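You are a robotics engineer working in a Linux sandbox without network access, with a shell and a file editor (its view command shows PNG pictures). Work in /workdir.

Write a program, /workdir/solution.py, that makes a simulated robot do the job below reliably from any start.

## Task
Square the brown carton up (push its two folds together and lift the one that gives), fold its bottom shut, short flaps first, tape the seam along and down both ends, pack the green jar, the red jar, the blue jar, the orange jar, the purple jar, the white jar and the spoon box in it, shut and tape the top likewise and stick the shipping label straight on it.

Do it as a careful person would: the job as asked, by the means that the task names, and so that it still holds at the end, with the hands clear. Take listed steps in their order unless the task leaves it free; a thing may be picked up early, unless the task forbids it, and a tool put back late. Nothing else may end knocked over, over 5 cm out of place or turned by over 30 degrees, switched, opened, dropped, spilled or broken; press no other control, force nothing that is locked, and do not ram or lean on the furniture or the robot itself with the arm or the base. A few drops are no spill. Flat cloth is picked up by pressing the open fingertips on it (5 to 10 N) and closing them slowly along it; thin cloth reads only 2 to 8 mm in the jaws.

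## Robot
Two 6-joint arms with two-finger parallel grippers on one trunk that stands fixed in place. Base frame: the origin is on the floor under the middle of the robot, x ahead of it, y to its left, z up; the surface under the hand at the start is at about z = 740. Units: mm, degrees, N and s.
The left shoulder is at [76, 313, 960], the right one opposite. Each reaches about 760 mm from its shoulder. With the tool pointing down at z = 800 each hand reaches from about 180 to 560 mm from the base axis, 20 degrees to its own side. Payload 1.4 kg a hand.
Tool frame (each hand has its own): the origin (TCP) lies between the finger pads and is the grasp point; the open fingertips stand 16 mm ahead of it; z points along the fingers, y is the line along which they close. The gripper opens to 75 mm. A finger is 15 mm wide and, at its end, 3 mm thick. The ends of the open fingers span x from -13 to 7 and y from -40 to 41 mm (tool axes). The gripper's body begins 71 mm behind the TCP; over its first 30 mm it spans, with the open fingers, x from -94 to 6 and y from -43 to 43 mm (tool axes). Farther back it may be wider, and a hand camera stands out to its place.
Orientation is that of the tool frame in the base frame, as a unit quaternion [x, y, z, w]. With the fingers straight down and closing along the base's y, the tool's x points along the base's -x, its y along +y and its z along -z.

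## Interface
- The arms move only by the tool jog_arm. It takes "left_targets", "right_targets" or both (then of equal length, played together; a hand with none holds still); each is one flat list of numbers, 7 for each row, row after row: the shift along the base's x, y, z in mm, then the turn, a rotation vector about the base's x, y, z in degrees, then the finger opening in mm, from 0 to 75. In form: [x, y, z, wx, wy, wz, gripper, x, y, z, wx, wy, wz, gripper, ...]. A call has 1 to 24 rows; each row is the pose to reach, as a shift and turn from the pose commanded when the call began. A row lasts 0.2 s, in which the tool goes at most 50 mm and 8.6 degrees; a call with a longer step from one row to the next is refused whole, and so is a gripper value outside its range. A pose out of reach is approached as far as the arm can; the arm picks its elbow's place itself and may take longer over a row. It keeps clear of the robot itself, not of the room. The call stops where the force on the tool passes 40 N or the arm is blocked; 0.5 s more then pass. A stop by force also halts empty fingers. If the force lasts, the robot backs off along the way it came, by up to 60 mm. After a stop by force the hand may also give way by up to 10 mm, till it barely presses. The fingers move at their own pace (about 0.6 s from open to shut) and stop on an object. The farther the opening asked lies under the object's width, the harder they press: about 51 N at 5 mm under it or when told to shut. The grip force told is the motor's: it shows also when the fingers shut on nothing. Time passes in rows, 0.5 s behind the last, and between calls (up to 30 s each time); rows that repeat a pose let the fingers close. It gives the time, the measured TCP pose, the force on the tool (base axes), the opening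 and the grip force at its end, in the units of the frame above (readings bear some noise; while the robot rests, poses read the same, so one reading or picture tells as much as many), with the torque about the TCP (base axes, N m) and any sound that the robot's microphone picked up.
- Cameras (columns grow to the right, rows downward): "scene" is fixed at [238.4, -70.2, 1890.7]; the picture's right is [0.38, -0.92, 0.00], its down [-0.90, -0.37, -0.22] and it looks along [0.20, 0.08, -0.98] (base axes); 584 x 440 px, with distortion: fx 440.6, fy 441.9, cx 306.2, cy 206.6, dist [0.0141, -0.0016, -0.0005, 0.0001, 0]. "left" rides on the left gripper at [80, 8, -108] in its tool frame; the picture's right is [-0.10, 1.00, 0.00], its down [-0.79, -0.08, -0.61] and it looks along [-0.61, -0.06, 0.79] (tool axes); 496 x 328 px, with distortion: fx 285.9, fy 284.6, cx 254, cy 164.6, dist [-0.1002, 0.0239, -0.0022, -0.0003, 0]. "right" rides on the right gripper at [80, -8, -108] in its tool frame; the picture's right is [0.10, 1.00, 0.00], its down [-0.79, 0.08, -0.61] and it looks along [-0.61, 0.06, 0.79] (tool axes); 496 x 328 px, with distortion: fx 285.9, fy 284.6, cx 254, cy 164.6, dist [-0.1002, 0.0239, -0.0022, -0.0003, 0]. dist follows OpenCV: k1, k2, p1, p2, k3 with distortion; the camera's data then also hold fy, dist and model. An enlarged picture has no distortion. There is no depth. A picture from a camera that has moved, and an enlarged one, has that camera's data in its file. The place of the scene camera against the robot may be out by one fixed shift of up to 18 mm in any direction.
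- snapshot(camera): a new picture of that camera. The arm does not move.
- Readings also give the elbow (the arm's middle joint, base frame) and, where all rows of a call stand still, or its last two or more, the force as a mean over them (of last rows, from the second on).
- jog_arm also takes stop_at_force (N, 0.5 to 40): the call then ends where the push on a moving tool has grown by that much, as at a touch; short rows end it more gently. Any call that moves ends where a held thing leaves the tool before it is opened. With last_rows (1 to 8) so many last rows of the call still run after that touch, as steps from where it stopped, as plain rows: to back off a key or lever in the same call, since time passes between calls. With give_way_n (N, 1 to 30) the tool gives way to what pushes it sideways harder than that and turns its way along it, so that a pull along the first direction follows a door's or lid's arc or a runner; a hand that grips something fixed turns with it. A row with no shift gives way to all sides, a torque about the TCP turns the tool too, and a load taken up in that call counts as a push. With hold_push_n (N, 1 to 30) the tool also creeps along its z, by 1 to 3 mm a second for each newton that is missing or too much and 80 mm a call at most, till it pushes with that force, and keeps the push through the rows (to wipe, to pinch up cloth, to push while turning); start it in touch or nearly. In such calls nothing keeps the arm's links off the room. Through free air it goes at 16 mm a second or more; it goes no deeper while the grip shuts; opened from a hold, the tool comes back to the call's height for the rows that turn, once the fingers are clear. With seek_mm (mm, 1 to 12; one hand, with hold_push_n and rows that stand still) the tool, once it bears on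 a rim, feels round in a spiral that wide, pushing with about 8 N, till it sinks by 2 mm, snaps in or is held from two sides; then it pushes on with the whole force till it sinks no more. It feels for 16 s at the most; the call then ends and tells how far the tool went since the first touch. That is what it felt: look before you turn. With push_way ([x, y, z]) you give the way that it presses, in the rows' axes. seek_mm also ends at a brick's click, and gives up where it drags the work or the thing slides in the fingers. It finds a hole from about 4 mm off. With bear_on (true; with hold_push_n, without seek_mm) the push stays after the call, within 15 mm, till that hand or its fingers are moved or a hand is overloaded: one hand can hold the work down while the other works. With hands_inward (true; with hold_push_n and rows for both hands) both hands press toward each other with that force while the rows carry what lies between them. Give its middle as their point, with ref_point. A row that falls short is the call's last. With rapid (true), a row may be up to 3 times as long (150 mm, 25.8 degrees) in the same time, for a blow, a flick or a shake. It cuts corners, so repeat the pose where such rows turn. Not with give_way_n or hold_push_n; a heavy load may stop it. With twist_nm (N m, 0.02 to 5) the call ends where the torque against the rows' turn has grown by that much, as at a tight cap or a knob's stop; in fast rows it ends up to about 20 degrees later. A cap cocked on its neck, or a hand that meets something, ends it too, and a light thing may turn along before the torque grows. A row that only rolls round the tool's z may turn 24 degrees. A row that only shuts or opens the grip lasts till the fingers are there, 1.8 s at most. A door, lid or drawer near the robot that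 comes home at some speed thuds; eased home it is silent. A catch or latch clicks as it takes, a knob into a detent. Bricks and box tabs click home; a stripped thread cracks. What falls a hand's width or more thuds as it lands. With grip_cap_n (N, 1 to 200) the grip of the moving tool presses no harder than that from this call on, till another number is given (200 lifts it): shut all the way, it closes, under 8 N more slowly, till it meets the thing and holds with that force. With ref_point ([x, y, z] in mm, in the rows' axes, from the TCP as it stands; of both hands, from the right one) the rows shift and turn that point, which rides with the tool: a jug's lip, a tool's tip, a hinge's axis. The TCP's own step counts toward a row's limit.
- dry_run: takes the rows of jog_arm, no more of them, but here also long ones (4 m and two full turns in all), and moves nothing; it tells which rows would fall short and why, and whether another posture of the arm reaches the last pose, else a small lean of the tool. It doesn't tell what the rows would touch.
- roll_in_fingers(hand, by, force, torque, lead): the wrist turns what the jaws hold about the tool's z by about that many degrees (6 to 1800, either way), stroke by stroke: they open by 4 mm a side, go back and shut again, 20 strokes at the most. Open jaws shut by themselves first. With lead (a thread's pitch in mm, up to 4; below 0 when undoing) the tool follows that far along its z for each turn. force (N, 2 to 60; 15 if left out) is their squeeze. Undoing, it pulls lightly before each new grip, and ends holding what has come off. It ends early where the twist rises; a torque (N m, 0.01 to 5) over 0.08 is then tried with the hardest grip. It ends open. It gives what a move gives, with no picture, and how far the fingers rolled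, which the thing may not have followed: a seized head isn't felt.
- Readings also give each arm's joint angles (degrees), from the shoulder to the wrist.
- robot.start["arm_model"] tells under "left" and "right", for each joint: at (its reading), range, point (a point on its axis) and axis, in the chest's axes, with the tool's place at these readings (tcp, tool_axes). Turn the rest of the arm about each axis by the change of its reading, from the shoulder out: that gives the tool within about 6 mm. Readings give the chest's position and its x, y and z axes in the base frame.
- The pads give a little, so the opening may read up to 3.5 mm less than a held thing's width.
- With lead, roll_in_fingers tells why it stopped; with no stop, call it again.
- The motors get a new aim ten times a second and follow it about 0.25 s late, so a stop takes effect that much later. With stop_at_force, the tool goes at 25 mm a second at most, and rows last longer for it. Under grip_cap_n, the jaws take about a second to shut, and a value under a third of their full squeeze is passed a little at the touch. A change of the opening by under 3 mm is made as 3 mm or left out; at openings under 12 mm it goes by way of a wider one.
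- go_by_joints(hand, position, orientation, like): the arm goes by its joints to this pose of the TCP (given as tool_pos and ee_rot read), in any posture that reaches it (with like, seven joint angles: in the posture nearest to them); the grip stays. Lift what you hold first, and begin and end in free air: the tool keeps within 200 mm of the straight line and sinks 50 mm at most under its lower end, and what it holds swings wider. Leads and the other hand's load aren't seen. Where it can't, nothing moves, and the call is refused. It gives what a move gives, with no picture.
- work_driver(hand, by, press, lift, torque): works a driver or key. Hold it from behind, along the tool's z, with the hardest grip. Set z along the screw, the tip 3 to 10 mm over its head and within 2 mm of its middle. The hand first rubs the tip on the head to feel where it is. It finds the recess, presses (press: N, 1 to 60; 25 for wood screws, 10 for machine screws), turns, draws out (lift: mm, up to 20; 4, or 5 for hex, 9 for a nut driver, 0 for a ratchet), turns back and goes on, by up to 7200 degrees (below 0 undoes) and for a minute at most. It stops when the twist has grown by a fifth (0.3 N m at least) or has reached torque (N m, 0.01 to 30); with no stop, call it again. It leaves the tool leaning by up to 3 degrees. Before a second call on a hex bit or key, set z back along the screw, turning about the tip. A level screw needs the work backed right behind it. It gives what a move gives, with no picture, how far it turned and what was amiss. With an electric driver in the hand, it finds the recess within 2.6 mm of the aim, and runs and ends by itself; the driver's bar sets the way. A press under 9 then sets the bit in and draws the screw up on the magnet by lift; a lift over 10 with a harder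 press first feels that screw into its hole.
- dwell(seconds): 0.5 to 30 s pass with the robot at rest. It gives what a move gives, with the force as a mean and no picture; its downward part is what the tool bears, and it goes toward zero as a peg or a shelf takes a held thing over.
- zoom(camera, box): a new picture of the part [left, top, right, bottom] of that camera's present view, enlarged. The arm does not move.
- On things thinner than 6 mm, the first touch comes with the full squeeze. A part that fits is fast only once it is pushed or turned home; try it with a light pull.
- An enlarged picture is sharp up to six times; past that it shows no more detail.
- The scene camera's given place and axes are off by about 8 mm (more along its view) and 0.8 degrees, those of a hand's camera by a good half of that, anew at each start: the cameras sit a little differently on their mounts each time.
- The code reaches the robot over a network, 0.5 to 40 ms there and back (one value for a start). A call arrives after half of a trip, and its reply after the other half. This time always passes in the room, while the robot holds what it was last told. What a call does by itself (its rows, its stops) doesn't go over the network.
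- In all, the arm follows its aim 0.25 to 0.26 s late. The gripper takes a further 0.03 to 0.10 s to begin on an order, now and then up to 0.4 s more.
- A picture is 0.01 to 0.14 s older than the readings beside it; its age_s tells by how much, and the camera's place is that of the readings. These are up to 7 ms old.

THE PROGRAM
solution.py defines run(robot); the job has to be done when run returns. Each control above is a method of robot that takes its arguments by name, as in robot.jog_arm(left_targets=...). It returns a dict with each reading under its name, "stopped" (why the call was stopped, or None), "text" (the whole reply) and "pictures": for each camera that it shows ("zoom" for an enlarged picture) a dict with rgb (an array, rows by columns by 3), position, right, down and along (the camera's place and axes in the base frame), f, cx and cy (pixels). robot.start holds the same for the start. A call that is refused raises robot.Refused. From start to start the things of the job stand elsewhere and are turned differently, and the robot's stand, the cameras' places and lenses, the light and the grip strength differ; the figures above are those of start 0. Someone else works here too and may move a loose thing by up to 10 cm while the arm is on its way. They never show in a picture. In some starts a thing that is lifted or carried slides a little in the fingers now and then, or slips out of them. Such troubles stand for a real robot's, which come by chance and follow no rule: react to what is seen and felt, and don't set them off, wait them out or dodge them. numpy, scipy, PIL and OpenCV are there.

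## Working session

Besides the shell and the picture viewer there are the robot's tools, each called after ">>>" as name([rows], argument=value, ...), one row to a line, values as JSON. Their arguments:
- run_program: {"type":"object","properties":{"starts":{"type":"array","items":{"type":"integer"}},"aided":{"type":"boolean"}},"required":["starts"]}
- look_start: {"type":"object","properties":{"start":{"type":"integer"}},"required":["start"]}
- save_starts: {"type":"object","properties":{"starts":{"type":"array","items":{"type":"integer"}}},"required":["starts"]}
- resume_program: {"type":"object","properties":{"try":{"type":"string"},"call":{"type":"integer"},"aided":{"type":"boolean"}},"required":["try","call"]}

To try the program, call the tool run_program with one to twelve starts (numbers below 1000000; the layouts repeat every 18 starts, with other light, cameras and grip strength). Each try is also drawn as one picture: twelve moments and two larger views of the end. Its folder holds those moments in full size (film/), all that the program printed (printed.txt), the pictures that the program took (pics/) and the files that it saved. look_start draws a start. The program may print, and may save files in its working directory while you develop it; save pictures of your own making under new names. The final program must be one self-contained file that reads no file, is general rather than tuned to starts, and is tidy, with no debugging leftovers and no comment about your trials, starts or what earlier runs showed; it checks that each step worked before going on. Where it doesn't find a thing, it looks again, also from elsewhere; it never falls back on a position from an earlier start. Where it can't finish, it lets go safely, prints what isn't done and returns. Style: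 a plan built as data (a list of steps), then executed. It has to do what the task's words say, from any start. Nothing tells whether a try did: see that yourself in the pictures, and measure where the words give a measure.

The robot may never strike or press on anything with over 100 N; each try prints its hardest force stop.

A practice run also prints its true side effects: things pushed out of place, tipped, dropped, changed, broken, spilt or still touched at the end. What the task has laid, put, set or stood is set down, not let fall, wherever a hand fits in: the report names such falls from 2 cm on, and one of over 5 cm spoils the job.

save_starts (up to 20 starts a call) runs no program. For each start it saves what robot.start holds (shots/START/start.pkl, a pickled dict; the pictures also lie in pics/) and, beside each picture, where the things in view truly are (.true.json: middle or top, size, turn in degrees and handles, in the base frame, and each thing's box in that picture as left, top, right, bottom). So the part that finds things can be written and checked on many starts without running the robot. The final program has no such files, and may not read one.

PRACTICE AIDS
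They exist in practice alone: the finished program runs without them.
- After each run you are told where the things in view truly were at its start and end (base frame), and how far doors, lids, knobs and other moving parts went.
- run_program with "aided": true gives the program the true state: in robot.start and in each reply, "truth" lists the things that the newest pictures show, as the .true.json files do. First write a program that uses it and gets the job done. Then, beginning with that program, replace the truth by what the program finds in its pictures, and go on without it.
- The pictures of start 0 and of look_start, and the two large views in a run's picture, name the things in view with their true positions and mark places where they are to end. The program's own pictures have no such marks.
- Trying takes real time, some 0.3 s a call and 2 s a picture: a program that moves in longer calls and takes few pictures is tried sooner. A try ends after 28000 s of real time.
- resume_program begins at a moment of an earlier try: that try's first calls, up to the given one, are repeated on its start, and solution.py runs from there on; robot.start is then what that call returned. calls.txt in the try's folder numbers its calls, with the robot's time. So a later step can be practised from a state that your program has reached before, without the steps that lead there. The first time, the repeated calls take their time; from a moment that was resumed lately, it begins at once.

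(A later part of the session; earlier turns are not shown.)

```bash
cd /workdir; cat /tmp/bash_jobs.1000/178a9001df4e/stdout
```

```text
19: @4 s1.0 1.84 @6 s1.88 @7 s1.0 1.0 s1.96 s1.0 2.15 s1.0 1.64 @13 Mpurple @14 Mwhite @17 s1.39 1.54 s1.66 1.66 @18 s1.73 @20 done [] 
 141 cpu 93
27: @4 s1.0 1.74 @6 s-inf s2.15 s1.54 @7 s1.0 1.0 s-inf s1.63 s1.96 s1.0 1.94 s1.0 1.69 @12 Morange @17 s1.36 s1.63 1.63 @18 s-inf s1.85 s1.6 @20 done [] 
 141 cpu 126
30: @4 s1.0 1.85 @6 s1.43 @7 s1.0 1.0 s2.15 s1.0 1.8 s1.0 1.56 @15 Mspoon @17 s1.26 1.54 s1.66 1.66 @18 s1.76 @20 done [] 
 141 cpu 80
24: @4 s1.0 1.37 @6 s1.85 @7 s1.0 1.0 s1.89 s1.0 1.68 s1.0 1.46 @15 Mspoon @17 s1.54 1.54 s1.66 1.66 @18 s1.82 @20 done ['stopped in row 4 (left hand): the force on the tool passed i', 'stopped in row 4 (left hand): the force on the tool passed i', 'stopped in row 4 (left hand): the force on the tool passed i'] 
 141 cpu 81
25: @3 Mblue @4 s1.0 1.0 Mwhite Mpurple s-inf s1.0 1.86 @6 s1.81 @7 s1.0 1.0 s2.1 s1.0 2.07 s1.0 1.71 @17 s1.48 1.55 s1.66 1.66 @18 s1.25 @19 s1.45 @20 done [] 
 141 cpu 125
26: @4 s1.0 1.47 @6 s1.52 @7 s1.0 1.0 s2.15 s1.0 2.12 s1.0 1.64 @12 Morange @15 Mspoon @17 s1.54 s1.66 1.66 @18 s1.71 @20 done [] 
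 140 cpu 72
20: @4 s1.0 1.47 @6 s0.84 @7 s1.0 1.0 s2.08 s1.0 1.99 s1.0 1.73 @11 Mblue @14 Mwhite @17 s1.4 s1.6 1.6 @18 s0.71 @20 done [] 
 141 cpu 90
23: @4 s1.0 1.79 @6 s1.45 s1.66 1.95 @7 s1.0 1.0 s2.14 s1.0 2.13 s1.0 1.62 @9 Mgreen @10 Mred @12 Morange @13 Mpurple @14 Mwhite @15 Mspoon @17 s1.41 s1.54 1.54 @18 s1.63 @20 done [] 
 142 cpu 91
34: @4 s1.0 1.63 @6 s1.42 @7 s1.0 1.0 s2.12 s1.0 2.05 s1.0 1.48 @11 Mblue @12 Morange @13 Mpurple @15 Mspoon @17 s1.28 s1.45 1.45 @18 s-inf s1.71 s1.65 @20 done [] 
 142 cpu 102
51: @4 s1.0 1.0 s1.3 s1.5 1.5 s1.0 1.0 s1.53 @6 s1.45 s1.66 1.95 @7 s1.0 1.0 s1.49 s1.0 1.77 s1.0 1.36 @9 Mgreen @11 Mblue @15 s0.18 0.43 Mspoon @17 s1.53 1.53 @18 s1.63 @20 done [] 
 141 cpu 188
33: @4 s1.0 1.0 s1.34 s1.54 1.54 s1.0 1.69 @6 s1.45 s1.66 1.95 @7 s1.0 1.0 s1.47 s1.0 1.77 s1.0 1.35 @9 Mgreen @11 Mblue @15 s0.11 0.47 Mspoon @17 s1.51 1.51 @18 s1.63 @20 done [] 
 141 cpu 187
39: @3 Mblue @4 s1.0 1.0 Mpurple s0.48 s1.0 1.72 @6 s1.45 @7 s1.0 1.0 s1.61 s1.0 1.82 s1.0 1.58 @17 s1.3 s1.6 1.6 @18 s0.65 @20 s1.83 done [] 
 141 cpu 157
green jar Hold(lean=24, offset=0, depth=10) 1.2 1.58
red jar Hold(lean=8, offset=0, depth=10) 2.21 1.71
blue jar Hold(lean=8, offset=0, depth=10) 2.23 1.37
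orange jar Hold(lean=8, offset=0, depth=10) 2.23 1.63
purple jar Hold(lean=16, offset=0, depth=10) 2.23 1.75
white jar Hold(lean=16, offset=0, depth=10) 2.23 1.74
spoon box Hold(lean=0, offset=44, depth=5) 1.32 0.85
green jar Hold(lean=16, offset=0, depth=10) 2.15 1.77
red jar Hold(lean=0, offset=0, depth=10) 2.21 1.77
blue jar Hold(lean=8, offset=0, depth=10) 2.23 1.75
orange jar Hold(lean=0, offset=0, depth=10) 2.18 1.71
purple jar Hold(lean=24, offset=0, depth=10) 1.85 1.44
white jar Hold(lean=16, offset=0, depth=10) 2.13 1.77
spoon box Hold(lean=-8, offset=44, depth=5) 2.17 1.52
green jar Hold(lean=24, offset=0, depth=10) 1.56 1.56
red jar Hold(lean=8, offset=0, depth=10) 1.62 1.7
blue jar Hold(lean=16, offset=0, depth=10) 2.17 1.26
orange jar Hold(lean=8, offset=0, depth=10) 2.23 1.62
purple jar Hold(lean=24, offset=0, depth=10) 2.14 1.41
white jar Hold(lean=24, offset=0, depth=10) 2.23 1.6
spoon box Hold(lean=16, offset=32, depth=5) 2.23 0.8
green jar Hold(lean=24, offset=0, depth=10) 2.0 1.57
red jar Hold(lean=16, offset=0, depth=10) 2.23 1.43
blue jar Hold(lean=16, offset=0, depth=10) 2.23 1.08
orange jar Hold(lean=8, offset=0, depth=10) 2.21 1.24
purple jar Hold(lean=24, offset=0, depth=10) 2.2 1.32
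white jar Hold(lean=24, offset=0, depth=10) 2.15 1.5
spoon box Hold(lean=16, offset=32, depth=5) 1.71 0.93
```

>>> run_program(starts=[54,56,57,59,61,62,66,69,70,71], aided=true)

```text
start 54: the program ran to its end; ended at 1252 s after 676 calls; force stops 0; side effects: none; picture: runs/068_start54/film.png
truly, at the start (base frame, mm): brown carton middle [473.0, -45.0, 742.0], turned -90.0 degrees; green jar middle [455.0, 197.0, 768.0], turned 146.0 degrees; brown carton inside top [433.0, -45.0, 818.0], turned -90.0 degrees; red jar middle [469.0, 273.0, 768.0], turned 172.0 degrees; blue jar middle [709.0, 162.0, 768.0], turned -107.0 degrees; orange jar middle [555.0, 124.0, 768.0], turned 82.0 degrees; purple jar middle [627.0, -69.0, 768.0], turned -41.0 degrees; white jar middle [543.0, 217.0, 768.0], turned -95.0 degrees; spoon box middle [695.0, 247.0, 756.0], turned -154.0 degrees; shipping label middle [583.0, -515.0, 815.0], turned -90.0 degrees; brown carton left bottom flap middle [393.0, -10.0, 748.0], turned to 0.0 degrees (shut 90.0, open 0.0); brown carton front bottom flap middle [389.0, -45.0, 742.0], turned to 0.0 degrees (shut 90.0, open 0.0); brown carton back bottom flap middle [389.0, -195.0, 751.0], turned to 0.0 degrees (shut 90.0, open 0.0); brown carton left wall middle [473.0, -10.0, 748.0], turned to 2.0 degrees (shut 90.0, open 0.0); brown carton right bottom flap middle [393.0, -230.0, 744.0], turned to -0.0 degrees (shut 90.0, open 0.0); red baby shorts middle [534.0, 420.0, 768.0], its own corners (two of the hem, then the upper outer ends) [[516.0, 365.0, 745.0], [480.0, 436.0, 745.0], [538.0, 459.0, 745.0], [570.0, 464.0, 746.0]], the middle of its top edge [525.0, 497.0, 773.0], 33% lying open
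truly, at the end (base frame, mm): brown carton middle [480.0, 7.0, 787.0], turned -83.0 degrees; green jar middle [455.0, 197.0, 768.0], turned 146.0 degrees; brown carton inside top [404.0, -2.0, 748.0], turned -83.0 degrees; red jar middle [469.0, 273.0, 768.0], turned 172.0 degrees; blue jar middle [709.0, 162.0, 768.0], turned -107.0 degrees; orange jar middle [555.0, 124.0, 768.0], turned 82.0 degrees; purple jar middle [627.0, -69.0, 768.0], turned -41.0 degrees; white jar middle [543.0, 217.0, 768.0], turned -95.0 degrees; spoon box middle [695.0, 247.0, 756.0], turned -154.0 degrees; shipping label middle [583.0, -515.0, 815.0], turned -90.0 degrees; brown carton left top flap middle [387.0, 140.0, 850.0], turned to -56.2 degrees (shut 90.0, open 0.0); brown carton right top flap middle [421.0, -145.0, 851.0], turned to -55.9 degrees (shut 90.0, open 0.0); red tape gun middle [451.0, -432.0, 769.0], turned 63.0 degrees; red baby shorts middle [534.0, 420.0, 768.0], its own corners (two of the hem, then the upper outer ends) [[516.0, 365.0, 745.0], [480.0, 436.0, 745.0], [538.0, 459.0, 745.0], [570.0, 464.0, 746.0]], the middle of its top edge [525.0, 497.0, 773.0], 33% lying open; brown carton left wall middle [391.0, 108.0, 787.0], turned to 89.3 degrees (shut 90.0, open 0.0); laundry basket middle [538.0, 425.0, 772.0], turned -90.0 degrees
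truly, parts that move: brown carton left bottom flap turns from 90 (shut) to 0 (open) degrees: 0 at the start, 0 to 163.2 on the way, 89.9 at the end; brown carton front bottom flap turns from 90 (shut) to 0 (open) degrees: 0 at the start, 0 to 90.4 on the way, 90.3 at the end; brown carton back bottom flap turns from 90 (shut) to 0 (open) degrees: 0 at the start, 0 to 90.4 on the way, 90.3 at the end; brown carton left wall turns from 90 (shut) to 0 (open) degrees: 2 at the start, 2 to 135 on the way, 89.3 at the end; brown carton right bottom flap turns from 90 (shut) to 0 (open) degrees: -0 at the start, -0 to 161.3 on the way, 89.9 at the end; brown carton right wall turns from 90 (shut) to 0 (open) degrees: 2 at the start, 2 to 135 on the way, 89.3 at the end; brown carton back wall turns from 90 (shut) to 0 (open) degrees: 178 at the start, 45 to 178 on the way, 90.7 at the end; brown carton back top flap turns from 90 (shut) to 0 (open) degrees: 0 at the start, 0 to 1.1 on the way, 1 at the end
FAILED 8 spread the short top flaps ['the flaps did not go as far as they should', 'the flaps did not go as far as they should', 'the flaps did not go as far as they should', 'the flaps did not go as far as they should', 'the flaps did not go as far as they should', 'the flaps did not go as far as they should']

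start 56: the program ran to its end; ended at 2337 s after 1198 calls; force stops 0; side effects: none; picture: runs/068_start56/film.png
truly, at the start (base frame, mm): brown carton middle [398.0, 134.0, 742.0], turned -88.0 degrees; green jar middle [424.0, 298.0, 768.0], turned 104.0 degrees; brown carton inside top [358.0, 132.0, 818.0], turned -88.0 degrees; red jar middle [516.0, 390.0, 768.0], turned -75.0 degrees; blue jar middle [651.0, 327.0, 768.0], turned 139.0 degrees; orange jar middle [404.0, 419.0, 768.0], turned -10.0 degrees; purple jar middle [297.0, 323.0, 768.0], turned -113.0 degrees; white jar middle [608.0, 102.0, 768.0], turned 173.0 degrees; spoon box middle [579.0, 218.0, 756.0], turned 125.0 degrees; shipping label middle [488.0, -379.0, 815.0], turned -89.0 degrees; brown carton back bottom flap middle [320.0, -19.0, 751.0], turned to 0.0 degrees (shut 90.0, open 0.0); brown carton back wall middle [404.0, -16.0, 751.0], turned to 178.0 degrees (shut 90.0, open 0.0); brown carton front bottom flap middle [314.0, 130.0, 742.0], turned to 0.0 degrees (shut 90.0, open 0.0); red baby shorts middle [434.0, 570.0, 768.0], its own corners (two of the hem, then the upper outer ends) [[416.0, 515.0, 745.0], [380.0, 586.0, 745.0], [438.0, 609.0, 745.0], [470.0, 614.0, 746.0]], the middle of its top edge [425.0, 647.0, 773.0], 33% lying open; brown carton left bottom flap middle [317.0, 166.0, 748.0], turned to 0.0 degrees (shut 90.0, open 0.0); laundry basket middle [438.0, 575.0, 772.0], turned -90.0 degrees
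truly, at the end (base frame, mm): brown carton middle [513.0, 69.0, 787.0], turned -26.0 degrees; shipping label middle [460.0, -27.0, 835.0], turned -117.0 degrees; label feeder middle [514.0, -378.0, 777.0], turned -89.0 degrees; red tape gun middle [429.0, -219.0, 769.0], turned 0.0 degrees; red baby shorts middle [434.0, 570.0, 768.0], its own corners (two of the hem, then the upper outer ends) [[416.0, 515.0, 745.0], [380.0, 586.0, 745.0], [438.0, 609.0, 745.0], [470.0, 614.0, 746.0]], the middle of its top edge [425.0, 647.0, 773.0], 33% lying open; bearing bush middle [408.0, -560.0, 749.0], turned -90.0 degrees; laundry basket middle [438.0, 575.0, 772.0], turned -90.0 degrees; brown carton left top flap middle [409.0, 33.0, 829.0], turned to 90.0 degrees (shut 90.0, open 0.0); thrust washer middle [473.0, -560.0, 743.0], turned -90.0 degrees; brown carton back wall middle [439.0, -66.0, 787.0], turned to 87.8 degrees (shut 90.0, open 0.0); brown carton left wall middle [376.0, 52.0, 787.0], turned to 92.2 degrees (shut 90.0, open 0.0); brown carton back top flap middle [456.0, -31.0, 833.0], turned to 90.3 degrees (shut 90.0, open 0.0); brown carton front top flap middle [496.0, 35.0, 833.0], turned to 90.2 degrees (shut 90.0, open 0.0); thumb nut middle [403.0, -630.0, 747.0], turned -90.0 degrees; thumb nut middle [468.0, -630.0, 747.0], turned -90.0 degrees; brown carton right top flap middle [542.0, -30.0, 829.0], turned to 90.0 degrees (shut 90.0, open 0.0)
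truly, parts that move: brown carton back bottom flap turns from 90 (shut) to 0 (open) degrees: 0 at the start, 0 to 90.4 on the way, 90 at the end; brown carton back wall turns from 90 (shut) to 0 (open) degrees: 178 at the start, 45 to 178 on the way, 87.8 at the end; brown carton front bottom flap turns from 90 (shut) to 0 (open) degrees: 0 at the start, -0.2 to 90.3 on the way, 90 at the end; brown carton left bottom flap turns from 90 (shut) to 0 (open) degrees: 0 at the start, 0 to 160.8 on the way, 89.7 at the end; brown carton left wall turns from 90 (shut) to 0 (open) degrees: 2 at the start, 2 to 135 on the way, 92.2 at the end; brown carton left top flap turns from 90 (shut) to 0 (open) degrees: 0 at the start, -93.6 to 96.7 on the way, 90 at the end; brown carton front top flap turns from 90 (shut) to 0 (open) degrees: 0 at the start, -1.2 to 90.3 on the way, 90.2 at the end; brown carton right bottom flap turns from 90 (shut) to 0 (open) degrees: -0 at the start, -0 to 161.9 on the way, 89.7 at the end
done ['the hand missed the blue jar', 'the flaps did not go as far as they should']

start 57: the program ran to its end; ended at 736 s after 470 calls; force stops 0; side effects: none; picture: runs/068_start57/film.png
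truly, at the start (base frame, mm): brown carton middle [267.0, 219.0, 742.0], turned -96.0 degrees; green jar middle [309.0, 398.0, 768.0], turned -144.0 degrees; brown carton inside top [227.0, 223.0, 818.0], turned -96.0 degrees; red jar middle [221.0, 419.0, 768.0], turned 1.0 degrees; blue jar middle [390.0, 338.0, 768.0], turned -163.0 degrees; orange jar middle [511.0, 254.0, 768.0], turned 48.0 degrees; purple jar middle [489.0, 92.0, 768.0], turned 45.0 degrees; white jar middle [408.0, 430.0, 768.0], turned 112.0 degrees; spoon box middle [591.0, 379.0, 756.0], turned -8.0 degrees; shipping label middle [416.0, -333.0, 815.0], turned -88.0 degrees; brown carton back wall middle [251.0, 69.0, 751.0], turned to 178.0 degrees (shut 90.0, open 0.0); brown carton back top flap middle [334.0, 60.0, 751.0], turned to 0.0 degrees (shut 90.0, open 0.0); brown carton back bottom flap middle [167.0, 79.0, 751.0], turned to 0.0 degrees (shut 90.0, open 0.0); brown carton left wall middle [270.0, 253.0, 748.0], turned to 2.0 degrees (shut 90.0, open 0.0); brown carton front top flap middle [350.0, 209.0, 742.0], turned to -0.0 degrees (shut 90.0, open 0.0); brown carton left bottom flap middle [191.0, 262.0, 748.0], turned to 0.0 degrees (shut 90.0, open 0.0)
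truly, at the end (base frame, mm): brown carton middle [258.0, 141.0, 742.0], turned -93.0 degrees; green jar middle [309.0, 398.0, 768.0], turned -144.0 degrees; brown carton inside top [219.0, 143.0, 819.0], turned -93.0 degrees; red jar middle [221.0, 419.0, 768.0], turned 1.0 degrees; blue jar middle [467.0, 374.0, 768.0], turned -88.0 degrees; orange jar middle [511.0, 254.0, 768.0], turned 48.0 degrees; purple jar middle [489.0, 92.0, 768.0], turned 45.0 degrees; white jar middle [408.0, 430.0, 768.0], turned 112.0 degrees; spoon box middle [591.0, 379.0, 756.0], turned -8.0 degrees; shipping label middle [416.0, -333.0, 815.0], turned -88.0 degrees; label feeder middle [442.0, -332.0, 777.0], turned -88.0 degrees; red tape gun middle [321.0, -233.0, 769.0], turned 56.0 degrees; bearing bush middle [358.0, -510.0, 749.0], turned -90.0 degrees; thrust washer middle [423.0, -510.0, 743.0], turned -90.0 degrees; brown carton left top flap middle [340.0, 172.0, 749.0], turned to 0.3 degrees (shut 90.0, open 0.0); brown carton left wall middle [260.0, 176.0, 749.0], turned to 2.6 degrees (shut 90.0, open 0.0)
truly, parts that move: brown carton back wall turns from 90 (shut) to 0 (open) degrees: 178 at the start, 162.2 to 178 on the way, 177.4 at the end; brown carton back top flap turns from 90 (shut) to 0 (open) degrees: 0 at the start, -8.3 to 0.3 on the way, 0.3 at the end; brown carton back bottom flap turns from 90 (shut) to 0 (open) degrees: 0 at the start, 0 to 0.6 on the way, 0.6 at the end; brown carton left wall turns from 90 (shut) to 0 (open) degrees: 2 at the start, 2 to 17.9 on the way, 2.6 at the end; brown carton front top flap turns from 90 (shut) to 0 (open) degrees: -0 at the start, -4 to 0.2 on the way, 0.2 at the end; brown carton left bottom flap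 turns from 90 (shut) to 0 (open) degrees: 0 at the start, -7.4 to 0 on the way, -1 at the end; brown carton left top flap turns from 90 (shut) to 0 (open) degrees: -0 at the start, -0 to 4.9 on the way, 0.3 at the end; brown carton front bottom flap turns from 90 (shut) to 0 (open) degrees: 0 at the start, 0 to 1.2 on the way, 0.8 at the end
FAILED 3 square the carton up ['a fingertip slipped over the fold', 'a fingertip slipped over the fold', 'the sleeve did not open', 'a fingertip slipped over the fold', 'there is no room for the hands', 'there is no room for the hands']

start 59: the program ran to its end; ended at 2222 s after 1155 calls; force stops 0; side effects: none; picture: runs/068_start59/film.png
truly, at the start (base frame, mm): brown carton middle [473.0, -45.0, 742.0], turned -90.0 degrees; green jar middle [632.0, 145.0, 768.0], turned -92.0 degrees; brown carton inside top [433.0, -45.0, 818.0], turned -90.0 degrees; red jar middle [600.0, 252.0, 768.0], turned -89.0 degrees; blue jar middle [509.0, 160.0, 768.0], turned -16.0 degrees; orange jar middle [635.0, 65.0, 768.0], turned -56.0 degrees; purple jar middle [677.0, -62.0, 768.0], turned 60.0 degrees; white jar middle [715.0, 159.0, 768.0], turned 30.0 degrees; spoon box middle [494.0, 254.0, 756.0], turned -18.0 degrees; shipping label middle [583.0, -515.0, 815.0], turned -90.0 degrees; brown carton front bottom flap middle [389.0, -45.0, 742.0], turned to 0.0 degrees (shut 90.0, open 0.0); brown carton back bottom flap middle [389.0, -195.0, 751.0], turned to 0.0 degrees (shut 90.0, open 0.0); brown carton left bottom flap middle [393.0, -10.0, 748.0], turned to 0.0 degrees (shut 90.0, open 0.0); brown carton right bottom flap middle [393.0, -230.0, 744.0], turned to -0.0 degrees (shut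 90.0, open 0.0); brown carton left wall middle [473.0, -10.0, 748.0], turned to 2.0 degrees (shut 90.0, open 0.0); brown carton back wall middle [473.0, -195.0, 751.0], turned to 178.0 degrees (shut 90.0, open 0.0)
truly, at the end (base frame, mm): brown carton middle [501.0, -21.0, 787.0], turned -35.0 degrees; shipping label middle [477.0, -56.0, 835.0], turned -125.0 degrees; brown carton back top flap middle [432.0, -114.0, 833.0], turned to 90.0 degrees (shut 90.0, open 0.0); brown carton back wall middle [410.0, -145.0, 787.0], turned to 89.1 degrees (shut 90.0, open 0.0); red baby shorts middle [534.0, 420.0, 768.0], its own corners (two of the hem, then the upper outer ends) [[516.0, 365.0, 745.0], [480.0, 436.0, 745.0], [538.0, 459.0, 745.0], [570.0, 464.0, 746.0]], the middle of its top edge [525.0, 497.0, 773.0], 33% lying open; red tape gun middle [507.0, -385.0, 769.0], turned 2.0 degrees; laundry basket middle [538.0, 425.0, 772.0], turned -90.0 degrees; brown carton right top flap middle [516.0, -125.0, 829.0], turned to 89.9 degrees (shut 90.0, open 0.0); brown carton left top flap middle [395.0, -41.0, 829.0], turned to 89.9 degrees (shut 90.0, open 0.0); brown carton right wall middle [547.0, -147.0, 787.0], turned to 90.9 degrees (shut 90.0, open 0.0); brown carton front top flap middle [479.0, -52.0, 833.0], turned to 90.2 degrees (shut 90.0, open 0.0); brown carton back bottom flap middle [432.0, -114.0, 742.0], turned to 90.0 degrees (shut 90.0, open 0.0); label feeder middle [609.0, -515.0, 777.0], turned -90.0 degrees; brown carton left wall middle [364.0, -19.0, 787.0], turned to 90.9 degrees (shut 90.0, open 0.0)
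truly, parts that move: brown carton front bottom flap turns from 90 (shut) to 0 (open) degrees: 0 at the start, 0 to 90.4 on the way, 90 at the end; brown carton back bottom flap turns from 90 (shut) to 0 (open) degrees: 0 at the start, 0 to 90.4 on the way, 90 at the end; brown carton left bottom flap turns from 90 (shut) to 0 (open) degrees: 0 at the start, 0 to 162.4 on the way, 89.7 at the end; brown carton right bottom flap turns from 90 (shut) to 0 (open) degrees: -0 at the start, -0 to 161.2 on the way, 89.7 at the end; brown carton left wall turns from 90 (shut) to 0 (open) degrees: 2 at the start, 2 to 135 on the way, 90.9 at the end; brown carton back wall turns from 90 (shut) to 0 (open) degrees: 178 at the start, 45 to 178 on the way, 89.1 at the end; brown carton right wall turns from 90 (shut) to 0 (open) degrees: 2 at the start, 2 to 135 on the way, 90.9 at the end; brown carton back top flap turns from 90 (shut) to 0 (open) degrees: 0 at the start, -1.4 to 90.3 on the way, 90 at the end
done ['the red jar is no longer where it was']

start 61: the program ran to its end; ended at 2195 s after 1136 calls; force stops 0; side effects: none; picture: runs/068_start61/film.png
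truly, at the start (base frame, mm): brown carton middle [316.0, 4.0, 742.0], turned -91.0 degrees; green jar middle [209.0, 158.0, 768.0], turned -28.0 degrees; brown carton inside top [276.0, 4.0, 818.0], turned -91.0 degrees; red jar middle [425.0, 186.0, 768.0], turned 15.0 degrees; blue jar middle [320.0, 174.0, 768.0], turned -102.0 degrees; orange jar middle [244.0, 283.0, 768.0], turned -44.0 degrees; purple jar middle [524.0, -34.0, 768.0], turned -138.0 degrees; white jar middle [520.0, 98.0, 768.0], turned -8.0 degrees; spoon box middle [548.0, 211.0, 756.0], turned 24.0 degrees; shipping label middle [418.0, -478.0, 815.0], turned -95.0 degrees; brown carton back wall middle [314.0, -146.0, 751.0], turned to 178.0 degrees (shut 90.0, open 0.0); brown carton back top flap middle [397.0, -147.0, 751.0], turned to 0.0 degrees (shut 90.0, open 0.0); brown carton right wall middle [313.0, -181.0, 744.0], turned to 2.0 degrees (shut 90.0, open 0.0); brown carton back bottom flap middle [230.0, -145.0, 751.0], turned to 0.0 degrees (shut 90.0, open 0.0); brown carton right bottom flap middle [233.0, -180.0, 744.0], turned to -0.0 degrees (shut 90.0, open 0.0); brown carton left wall middle [316.0, 39.0, 748.0], turned to 2.0 degrees (shut 90.0, open 0.0)
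truly, at the end (base frame, mm): brown carton middle [417.0, -11.0, 787.0], turned -19.0 degrees; shipping label middle [381.0, -114.0, 835.0], turned -109.0 degrees; red tape gun middle [368.0, -319.0, 769.0], turned -2.0 degrees; laundry basket middle [388.0, 475.0, 772.0], turned -90.0 degrees; brown carton back top flap middle [377.0, -119.0, 833.0], turned to 90.3 degrees (shut 90.0, open 0.0); label feeder middle [443.0, -480.0, 777.0], turned -95.0 degrees; brown carton back wall middle [364.0, -155.0, 787.0], turned to 89.0 degrees (shut 90.0, open 0.0); brown carton right top flap middle [460.0, -107.0, 829.0], turned to 90.0 degrees (shut 90.0, open 0.0); brown carton left top flap middle [321.0, -59.0, 829.0], turned to 90.0 degrees (shut 90.0, open 0.0); brown carton front top flap middle [405.0, -47.0, 833.0], turned to 90.1 degrees (shut 90.0, open 0.0); brown carton right wall middle [496.0, -120.0, 787.0], turned to 91.0 degrees (shut 90.0, open 0.0); brown carton left wall middle [285.0, -46.0, 787.0], turned to 91.0 degrees (shut 90.0, open 0.0); bearing bush middle [358.0, -660.0, 749.0], turned -90.0 degrees; thrust washer middle [423.0, -660.0, 743.0], turned -90.0 degrees
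truly, parts that move: brown carton back wall turns from 90 (shut) to 0 (open) degrees: 178 at the start, 45 to 178 on the way, 89 at the end; brown carton back top flap turns from 90 (shut) to 0 (open) degrees: 0 at the start, -1.5 to 90.3 on the way, 90.3 at the end; brown carton right wall turns from 90 (shut) to 0 (open) degrees: 2 at the start, 2 to 135 on the way, 91 at the end; brown carton back bottom flap turns from 90 (shut) to 0 (open) degrees: 0 at the start, 0 to 90.3 on the way, 90 at the end; brown carton right bottom flap turns from 90 (shut) to 0 (open) degrees: -0 at the start, -0 to 159.8 on the way, 89.7 at the end; brown carton left wall turns from 90 (shut) to 0 (open) degrees: 2 at the start, 2 to 135 on the way, 91 at the end; brown carton left bottom flap turns from 90 (shut) to 0 (open) degrees: 0 at the start, 0 to 160.3 on the way, 89.7 at the end; brown carton left top flap turns from 90 (shut) to 0 (open) degrees: 0 at the start, -93.2 to 98.8 on the way, 90 at the end
done ['the flaps did not go as far as they should']

start 62: the program ran to its end; ended at 2069 s after 1080 calls; force stops 0; side effects: none; picture: runs/068_start62/film.png
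truly, at the start (base frame, mm): green jar middle [454.0, 205.0, 768.0], turned 154.0 degrees; brown carton inside top [315.0, 59.0, 818.0], turned -92.0 degrees; red jar middle [346.0, 312.0, 768.0], turned 75.0 degrees; blue jar middle [494.0, 290.0, 768.0], turned 23.0 degrees; orange jar middle [594.0, 223.0, 768.0], turned -34.0 degrees; purple jar middle [570.0, 125.0, 768.0], turned -123.0 degrees; white jar middle [294.0, 222.0, 768.0], turned 82.0 degrees; spoon box middle [570.0, -100.0, 756.0], turned -115.0 degrees; shipping label middle [499.0, -436.0, 815.0], turned -91.0 degrees; brown carton back bottom flap middle [266.0, -89.0, 751.0], turned to 0.0 degrees (shut 90.0, open 0.0); red baby shorts middle [434.0, 520.0, 768.0], its own corners (two of the hem, then the upper outer ends) [[416.0, 465.0, 745.0], [380.0, 536.0, 745.0], [438.0, 559.0, 745.0], [470.0, 565.0, 746.0]], the middle of its top edge [425.0, 598.0, 773.0], 33% lying open; brown carton back wall middle [350.0, -92.0, 751.0], turned to 178.0 degrees (shut 90.0, open 0.0); brown carton right bottom flap middle [268.0, -124.0, 744.0], turned to -0.0 degrees (shut 90.0, open 0.0); brown carton front bottom flap middle [271.0, 61.0, 742.0], turned to 0.0 degrees (shut 90.0, open 0.0); laundry basket middle [438.0, 525.0, 772.0], turned -90.0 degrees; brown carton left bottom flap middle [276.0, 96.0, 748.0], turned to 0.0 degrees (shut 90.0, open 0.0)
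truly, at the end (base frame, mm): brown carton middle [480.0, 21.0, 787.0], turned -34.0 degrees; shipping label middle [412.0, -73.0, 835.0], turned 58.0 degrees; red tape gun middle [396.0, -281.0, 769.0], turned 3.0 degrees; label feeder middle [525.0, -436.0, 777.0], turned -91.0 degrees; laundry basket middle [438.0, 525.0, 772.0], turned -90.0 degrees; brown carton back top flap middle [415.0, -74.0, 833.0], turned to 90.3 degrees (shut 90.0, open 0.0); brown carton back wall middle [393.0, -106.0, 787.0], turned to 89.6 degrees (shut 90.0, open 0.0); brown carton right top flap middle [498.0, -83.0, 829.0], turned to 90.0 degrees (shut 90.0, open 0.0); bearing bush middle [408.0, -610.0, 749.0], turned -90.0 degrees; brown carton right wall middle [530.0, -105.0, 787.0], turned to 90.4 degrees (shut 90.0, open 0.0); brown carton left top flap middle [375.0, -2.0, 829.0], turned to 90.0 degrees (shut 90.0, open 0.0); brown carton back bottom flap middle [415.0, -74.0, 742.0], turned to 90.0 degrees (shut 90.0, open 0.0); brown carton front top flap middle [459.0, -11.0, 833.0], turned to 90.2 degrees (shut 90.0, open 0.0); brown carton left wall middle [343.0, 19.0, 787.0], turned to 90.4 degrees (shut 90.0, open 0.0); thrust washer middle [473.0, -610.0, 743.0], turned -90.0 degrees
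truly, parts that move: brown carton back bottom flap turns from 90 (shut) to 0 (open) degrees: 0 at the start, 0 to 90.4 on the way, 90 at the end; brown carton back wall turns from 90 (shut) to 0 (open) degrees: 178 at the start, 45 to 178 on the way, 89.6 at the end; brown carton right bottom flap turns from 90 (shut) to 0 (open) degrees: -0 at the start, -0 to 161.4 on the way, 89.7 at the end; brown carton front bottom flap turns from 90 (shut) to 0 (open) degrees: 0 at the start, 0 to 90.4 on the way, 90 at the end; brown carton left bottom flap turns from 90 (shut) to 0 (open) degrees: 0 at the start, 0 to 161.6 on the way, 89.7 at the end; brown carton right wall turns from 90 (shut) to 0 (open) degrees: 2 at the start, 2 to 135 on the way, 90.4 at the end; brown carton left wall turns from 90 (shut) to 0 (open) degrees: 2 at the start, 2 to 135 on the way, 90.4 at the end; brown carton left top flap turns from 90 (shut) to 0 (open) degrees: 0 at the start, -92.6 to 97.6 on the way, 90 at the end
done ['the flaps did not go as far as they should']

start 66: the program ran to its end; ended at 2210 s after 1137 calls; force stops 0; side effects: none; picture: runs/068_start66/film.png
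truly, at the start (base frame, mm): brown carton middle [392.0, 55.0, 742.0], turned -91.0 degrees; green jar middle [242.0, 281.0, 768.0], turned -9.0 degrees; brown carton inside top [352.0, 56.0, 818.0], turned -91.0 degrees; red jar middle [318.0, 309.0, 768.0], turned 19.0 degrees; blue jar middle [263.0, 205.0, 768.0], turned 50.0 degrees; orange jar middle [417.0, 376.0, 768.0], turned 3.0 degrees; purple jar middle [585.0, 290.0, 768.0], turned 18.0 degrees; white jar middle [468.0, 223.0, 768.0], turned -79.0 degrees; spoon box middle [567.0, 23.0, 756.0], turned 92.0 degrees; shipping label middle [518.0, -425.0, 815.0], turned -92.0 degrees; brown carton back bottom flap middle [304.0, -92.0, 751.0], turned to 0.0 degrees (shut 90.0, open 0.0); brown carton front bottom flap middle [308.0, 57.0, 742.0], turned to 0.0 degrees (shut 90.0, open 0.0); brown carton back wall middle [388.0, -94.0, 751.0], turned to 178.0 degrees (shut 90.0, open 0.0); brown carton left bottom flap middle [313.0, 93.0, 748.0], turned to 0.0 degrees (shut 90.0, open 0.0); brown carton left wall middle [393.0, 91.0, 748.0], turned to 2.0 degrees (shut 90.0, open 0.0); brown carton back top flap middle [472.0, -96.0, 751.0], turned to 0.0 degrees (shut 90.0, open 0.0)
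truly, at the end (base frame, mm): brown carton middle [464.0, 28.0, 787.0], turned -33.0 degrees; shipping label middle [441.0, -13.0, 835.0], turned 57.0 degrees; red tape gun middle [423.0, -275.0, 769.0], turned -2.0 degrees; red baby shorts middle [434.0, 520.0, 768.0], its own corners (two of the hem, then the upper outer ends) [[416.0, 465.0, 745.0], [380.0, 536.0, 745.0], [438.0, 559.0, 745.0], [470.0, 565.0, 746.0]], the middle of its top edge [425.0, 598.0, 773.0], 33% lying open; label feeder middle [544.0, -426.0, 777.0], turned -92.0 degrees; laundry basket middle [438.0, 525.0, 772.0], turned -90.0 degrees; brown carton back top flap middle [404.0, -71.0, 833.0], turned to 90.0 degrees (shut 90.0, open 0.0); brown carton back wall middle [384.0, -103.0, 787.0], turned to 91.3 degrees (shut 90.0, open 0.0); brown carton right top flap middle [485.0, -78.0, 829.0], turned to 89.9 degrees (shut 90.0, open 0.0); bearing bush middle [408.0, -610.0, 749.0], turned -90.0 degrees; brown carton right wall middle [518.0, -98.0, 787.0], turned to 88.7 degrees (shut 90.0, open 0.0); brown carton left top flap middle [362.0, 3.0, 829.0], turned to 89.9 degrees (shut 90.0, open 0.0); brown carton left wall middle [330.0, 23.0, 787.0], turned to 88.7 degrees (shut 90.0, open 0.0); brown carton front top flap middle [443.0, -4.0, 833.0], turned to 90.2 degrees (shut 90.0, open 0.0); thrust washer middle [473.0, -610.0, 743.0], turned -90.0 degrees
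truly, parts that move: brown carton back bottom flap turns from 90 (shut) to 0 (open) degrees: 0 at the start, -1.4 to 90.4 on the way, 90 at the end; brown carton front bottom flap turns from 90 (shut) to 0 (open) degrees: 0 at the start, -1.4 to 90.4 on the way, 90 at the end; brown carton back wall turns from 90 (shut) to 0 (open) degrees: 178 at the start, 45 to 178 on the way, 91.3 at the end; brown carton left bottom flap turns from 90 (shut) to 0 (open) degrees: 0 at the start, 0 to 164.2 on the way, 89.7 at the end; brown carton left wall turns from 90 (shut) to 0 (open) degrees: 2 at the start, 2 to 135 on the way, 88.7 at the end; brown carton back top flap turns from 90 (shut) to 0 (open) degrees: 0 at the start, -1.5 to 90.3 on the way, 90 at the end; brown carton left top flap turns from 90 (shut) to 0 (open) degrees: 0 at the start, -92.9 to 98 on the way, 89.9 at the end; brown carton front top flap turns from 90 (shut) to 0 (open) degrees: 0 at the start, -2 to 90.3 on the way, 90.2 at the end
done ['stopped in row 7 (left hand): the held thing left the tool; ', 'the flaps did not go as far as they should']

start 69: the program ran to its end; ended at 1776 s after 838 calls; force stops 0; side effects: none; picture: runs/068_start69/film.png
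truly, at the start (base frame, mm): brown carton middle [424.0, -54.0, 742.0], turned -71.0 degrees; green jar middle [711.0, 191.0, 768.0], turned -175.0 degrees; brown carton inside top [386.0, -67.0, 818.0], turned -71.0 degrees; red jar middle [358.0, 265.0, 768.0], turned 6.0 degrees; blue jar middle [364.0, 118.0, 768.0], turned -105.0 degrees; orange jar middle [450.0, 205.0, 768.0], turned 178.0 degrees; purple jar middle [530.0, 228.0, 768.0], turned -121.0 degrees; white jar middle [541.0, 129.0, 768.0], turned 56.0 degrees; spoon box middle [637.0, 143.0, 756.0], turned 74.0 degrees; shipping label middle [590.0, -524.0, 815.0], turned -85.0 degrees; brown carton front bottom flap middle [344.0, -81.0, 742.0], turned to 0.0 degrees (shut 90.0, open 0.0); brown carton left bottom flap middle [337.0, -47.0, 748.0], turned to 0.0 degrees (shut 90.0, open 0.0); brown carton back bottom flap middle [394.0, -223.0, 751.0], turned to 0.0 degrees (shut 90.0, open 0.0); brown carton left wall middle [412.0, -21.0, 748.0], turned to 2.0 degrees (shut 90.0, open 0.0); brown carton right bottom flap middle [409.0, -255.0, 744.0], turned to -0.0 degrees (shut 90.0, open 0.0); brown carton back wall middle [473.0, -195.0, 751.0], turned to 178.0 degrees (shut 90.0, open 0.0)
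truly, at the end (base frame, mm): brown carton middle [476.0, -17.0, 787.0], turned -81.0 degrees; green jar middle [366.0, 48.0, 775.0], turned -179.0 degrees; brown carton inside top [400.0, -30.0, 748.0], turned -81.0 degrees; red jar middle [426.0, 42.0, 775.0], turned -116.0 degrees; blue jar middle [364.0, 118.0, 768.0], turned -105.0 degrees; orange jar middle [349.0, 251.0, 768.0], turned -167.0 degrees; purple jar middle [530.0, 228.0, 768.0], turned -121.0 degrees; white jar middle [541.0, 129.0, 768.0], turned 56.0 degrees; spoon box middle [637.0, 143.0, 756.0], turned 74.0 degrees; shipping label middle [590.0, -524.0, 815.0], turned -85.0 degrees; brown carton right top flap middle [425.0, -172.0, 853.0], turned to -50.4 degrees (shut 90.0, open 0.0); red tape gun middle [391.0, -449.0, 769.0], turned 28.0 degrees; brown carton left top flap middle [377.0, 107.0, 853.0], turned to -50.9 degrees (shut 90.0, open 0.0); brown carton right wall middle [418.0, -143.0, 787.0], turned to 87.6 degrees (shut 90.0, open 0.0); brown carton back top flap middle [325.0, -48.0, 871.0], turned to -0.7 degrees (shut 90.0, open 0.0); laundry basket middle [538.0, 425.0, 772.0], turned -90.0 degrees
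truly, parts that move: brown carton front bottom flap turns from 90 (shut) to 0 (open) degrees: 0 at the start, -1.5 to 90.3 on the way, 90.2 at the end; brown carton left bottom flap turns from 90 (shut) to 0 (open) degrees: 0 at the start, 0 to 159.9 on the way, 89.8 at the end; brown carton back bottom flap turns from 90 (shut) to 0 (open) degrees: 0 at the start, -1.5 to 90.3 on the way, 90 at the end; brown carton left wall turns from 90 (shut) to 0 (open) degrees: 2 at the start, 2 to 135 on the way, 87.6 at the end; brown carton right bottom flap turns from 90 (shut) to 0 (open) degrees: -0 at the start, -0 to 159.4 on the way, 89.9 at the end; brown carton back wall turns from 90 (shut) to 0 (open) degrees: 178 at the start, 45 to 178 on the way, 92.4 at the end; brown carton left top flap turns from 90 (shut) to 0 (open) degrees: 0 at the start, -95.7 to 0 on the way, -50.9 at the end; brown carton front top flap turns from 90 (shut) to 0 (open) degrees: 0 at the start, -1.3 to 0.5 on the way, -1.3 at the end
FAILED 11 pack the blue jar ['the carton did not tip over as it should', 'the blue jar is out of reach', 'the blue jar is out of reach', 'the blue jar is out of reach', 'the blue jar is out of reach', 'the blue jar is out of reach', 'the blue jar is out of reach']

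start 70: the program ran to its end; ended at 1358 s after 731 calls; force stops 0; side effects: none; picture: runs/068_start70/film.png
truly, at the start (base frame, mm): brown carton middle [501.0, 17.0, 742.0], turned -93.0 degrees; green jar middle [388.0, 210.0, 768.0], turned 134.0 degrees; brown carton inside top [461.0, 19.0, 818.0], turned -93.0 degrees; red jar middle [516.0, 181.0, 768.0], turned -175.0 degrees; blue jar middle [724.0, 23.0, 768.0], turned 27.0 degrees; orange jar middle [689.0, 119.0, 768.0], turned -80.0 degrees; purple jar middle [772.0, 160.0, 768.0], turned 164.0 degrees; white jar middle [506.0, 267.0, 768.0], turned 1.0 degrees; spoon box middle [660.0, 228.0, 756.0], turned 128.0 degrees; shipping label middle [543.0, -477.0, 815.0], turned -85.0 degrees; brown carton back bottom flap middle [410.0, -129.0, 751.0], turned to 0.0 degrees (shut 90.0, open 0.0); brown carton front bottom flap middle [417.0, 21.0, 742.0], turned to 0.0 degrees (shut 90.0, open 0.0); brown carton right bottom flap middle [413.0, -164.0, 744.0], turned to -0.0 degrees (shut 90.0, open 0.0); brown carton left bottom flap middle [423.0, 56.0, 748.0], turned to 0.0 degrees (shut 90.0, open 0.0); brown carton left wall middle [503.0, 52.0, 748.0], turned to 2.0 degrees (shut 90.0, open 0.0); brown carton back wall middle [494.0, -133.0, 751.0], turned to 178.0 degrees (shut 90.0, open 0.0)
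truly, at the end (base frame, mm): brown carton middle [512.0, -10.0, 787.0], turned -88.0 degrees; red jar middle [469.0, 61.0, 775.0], turned 38.0 degrees; orange jar middle [689.0, 119.0, 768.0], turned -80.0 degrees; purple jar middle [772.0, 160.0, 768.0], turned 164.0 degrees; white jar middle [506.0, 267.0, 768.0], turned 1.0 degrees; spoon box middle [660.0, 228.0, 756.0], turned 128.0 degrees; shipping label middle [543.0, -477.0, 815.0], turned -85.0 degrees; brown carton front top flap middle [513.0, -10.0, 871.0], turned to -1.5 degrees (shut 90.0, open 0.0); brown carton left top flap middle [431.0, 129.0, 854.0], turned to -49.8 degrees (shut 90.0, open 0.0); brown carton left wall middle [432.0, 99.0, 787.0], turned to 90.0 degrees (shut 90.0, open 0.0); brown carton front bottom flap middle [474.0, -11.0, 742.0], turned to 90.2 degrees (shut 90.0, open 0.0); brown carton left bottom flap middle [433.0, 61.0, 746.0], turned to 89.9 degrees (shut 90.0, open 0.0); red tape gun middle [419.0, -346.0, 769.0], turned 69.0 degrees; brown carton right top flap middle [440.0, -154.0, 853.0], turned to -50.5 degrees (shut 90.0, open 0.0); leaflet middle [894.0, -147.0, 873.0], turned -88.0 degrees; brown carton back bottom flap middle [397.0, -13.0, 742.0], turned to 90.1 degrees (shut 90.0, open 0.0)
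truly, parts that move: brown carton back bottom flap turns from 90 (shut) to 0 (open) degrees: 0 at the start, -1.5 to 90.4 on the way, 90.1 at the end; brown carton front bottom flap turns from 90 (shut) to 0 (open) degrees: 0 at the start, -1.5 to 90.3 on the way, 90.2 at the end; brown carton right bottom flap turns from 90 (shut) to 0 (open) degrees: -0 at the start, -0 to 160.6 on the way, 89.9 at the end; brown carton left bottom flap turns from 90 (shut) to 0 (open) degrees: 0 at the start, 0 to 158.8 on the way, 89.9 at the end; brown carton left wall turns from 90 (shut) to 0 (open) degrees: 2 at the start, 2 to 135 on the way, 90 at the end; brown carton back wall turns from 90 (shut) to 0 (open) degrees: 178 at the start, 45 to 178 on the way, 90 at the end; brown carton left top flap turns from 90 (shut) to 0 (open) degrees: 0 at the start, -94 to 2.9 on the way, -49.8 at the end; brown carton right wall turns from 90 (shut) to 0 (open) degrees: 2 at the start, 2 to 135 on the way, 90 at the end
FAILED 12 pack the orange jar ['the orange jar has been moved', 'the orange jar has been moved', 'the orange jar has been moved', 'the orange jar has been moved', 'the orange jar has been moved', 'the orange jar has been moved']

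start 71: the program ran to its end; ended at 2216 s after 1152 calls; force stops 0; side effects: none; picture: runs/068_start71/film.png
truly, at the start (base frame, mm): brown carton middle [309.0, 81.0, 742.0], turned -92.0 degrees; green jar middle [281.0, 329.0, 768.0], turned -97.0 degrees; brown carton inside top [269.0, 83.0, 818.0], turned -92.0 degrees; red jar middle [360.0, 329.0, 768.0], turned -92.0 degrees; blue jar middle [556.0, 74.0, 768.0], turned 177.0 degrees; orange jar middle [232.0, 435.0, 768.0], turned -162.0 degrees; purple jar middle [594.0, 240.0, 768.0], turned 88.0 degrees; white jar middle [273.0, 245.0, 768.0], turned 140.0 degrees; spoon box middle [467.0, 262.0, 756.0], turned 166.0 degrees; shipping label middle [441.0, -425.0, 815.0], turned -87.0 degrees; brown carton back wall middle [302.0, -68.0, 751.0], turned to 178.0 degrees (shut 90.0, open 0.0); brown carton back bottom flap middle [219.0, -65.0, 751.0], turned to 0.0 degrees (shut 90.0, open 0.0); brown carton front bottom flap middle [225.0, 85.0, 742.0], turned to 0.0 degrees (shut 90.0, open 0.0); brown carton left wall middle [310.0, 116.0, 748.0], turned to 2.0 degrees (shut 90.0, open 0.0); brown carton left bottom flap middle [230.0, 120.0, 748.0], turned to 0.0 degrees (shut 90.0, open 0.0); brown carton right wall middle [301.0, -104.0, 744.0], turned to 2.0 degrees (shut 90.0, open 0.0)
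truly, at the end (base frame, mm): brown carton middle [489.0, 35.0, 787.0], turned -68.0 degrees; shipping label middle [386.0, -8.0, 835.0], turned 23.0 degrees; red tape gun middle [410.0, -276.0, 769.0], turned 1.0 degrees; label feeder middle [466.0, -423.0, 777.0], turned -87.0 degrees; red baby shorts middle [434.0, 520.0, 768.0], its own corners (two of the hem, then the upper outer ends) [[416.0, 465.0, 745.0], [380.0, 536.0, 745.0], [438.0, 559.0, 745.0], [470.0, 564.0, 746.0]], the middle of its top edge [425.0, 597.0, 773.0], 33% lying open; laundry basket middle [438.0, 525.0, 772.0], turned -90.0 degrees; brown carton left top flap middle [391.0, 74.0, 829.0], turned to 89.9 degrees (shut 90.0, open 0.0); brown carton left wall middle [376.0, 109.0, 787.0], turned to 89.2 degrees (shut 90.0, open 0.0); brown carton right top flap middle [446.0, -63.0, 829.0], turned to 89.9 degrees (shut 90.0, open 0.0); brown carton right wall middle [461.0, -98.0, 787.0], turned to 89.2 degrees (shut 90.0, open 0.0); bearing bush middle [408.0, -610.0, 749.0], turned -90.0 degrees; brown carton back top flap middle [383.0, -10.0, 833.0], turned to 90.2 degrees (shut 90.0, open 0.0); brown carton front top flap middle [454.0, 21.0, 833.0], turned to 90.2 degrees (shut 90.0, open 0.0); brown carton back wall middle [348.0, -25.0, 787.0], turned to 90.8 degrees (shut 90.0, open 0.0); thrust washer middle [473.0, -610.0, 743.0], turned -90.0 degrees; thumb nut middle [403.0, -680.0, 747.0], turned -90.0 degrees
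truly, parts that move: brown carton back wall turns from 90 (shut) to 0 (open) degrees: 178 at the start, 45 to 178 on the way, 90.8 at the end; brown carton back bottom flap turns from 90 (shut) to 0 (open) degrees: 0 at the start, 0 to 90.4 on the way, 90 at the end; brown carton front bottom flap turns from 90 (shut) to 0 (open) degrees: 0 at the start, 0 to 90.3 on the way, 90 at the end; brown carton left wall turns from 90 (shut) to 0 (open) degrees: 2 at the start, 2 to 135 on the way, 89.2 at the end; brown carton left bottom flap turns from 90 (shut) to 0 (open) degrees: 0 at the start, 0 to 159.4 on the way, 89.7 at the end; brown carton right wall turns from 90 (shut) to 0 (open) degrees: 2 at the start, 2 to 135 on the way, 89.2 at the end; brown carton left top flap turns from 90 (shut) to 0 (open) degrees: 0 at the start, -92.7 to 97.7 on the way, 89.9 at the end; brown carton front top flap turns from 90 (shut) to 0 (open) degrees: 0 at the start, -1.7 to 90.3 on the way, 90.2 at the end
done []
```

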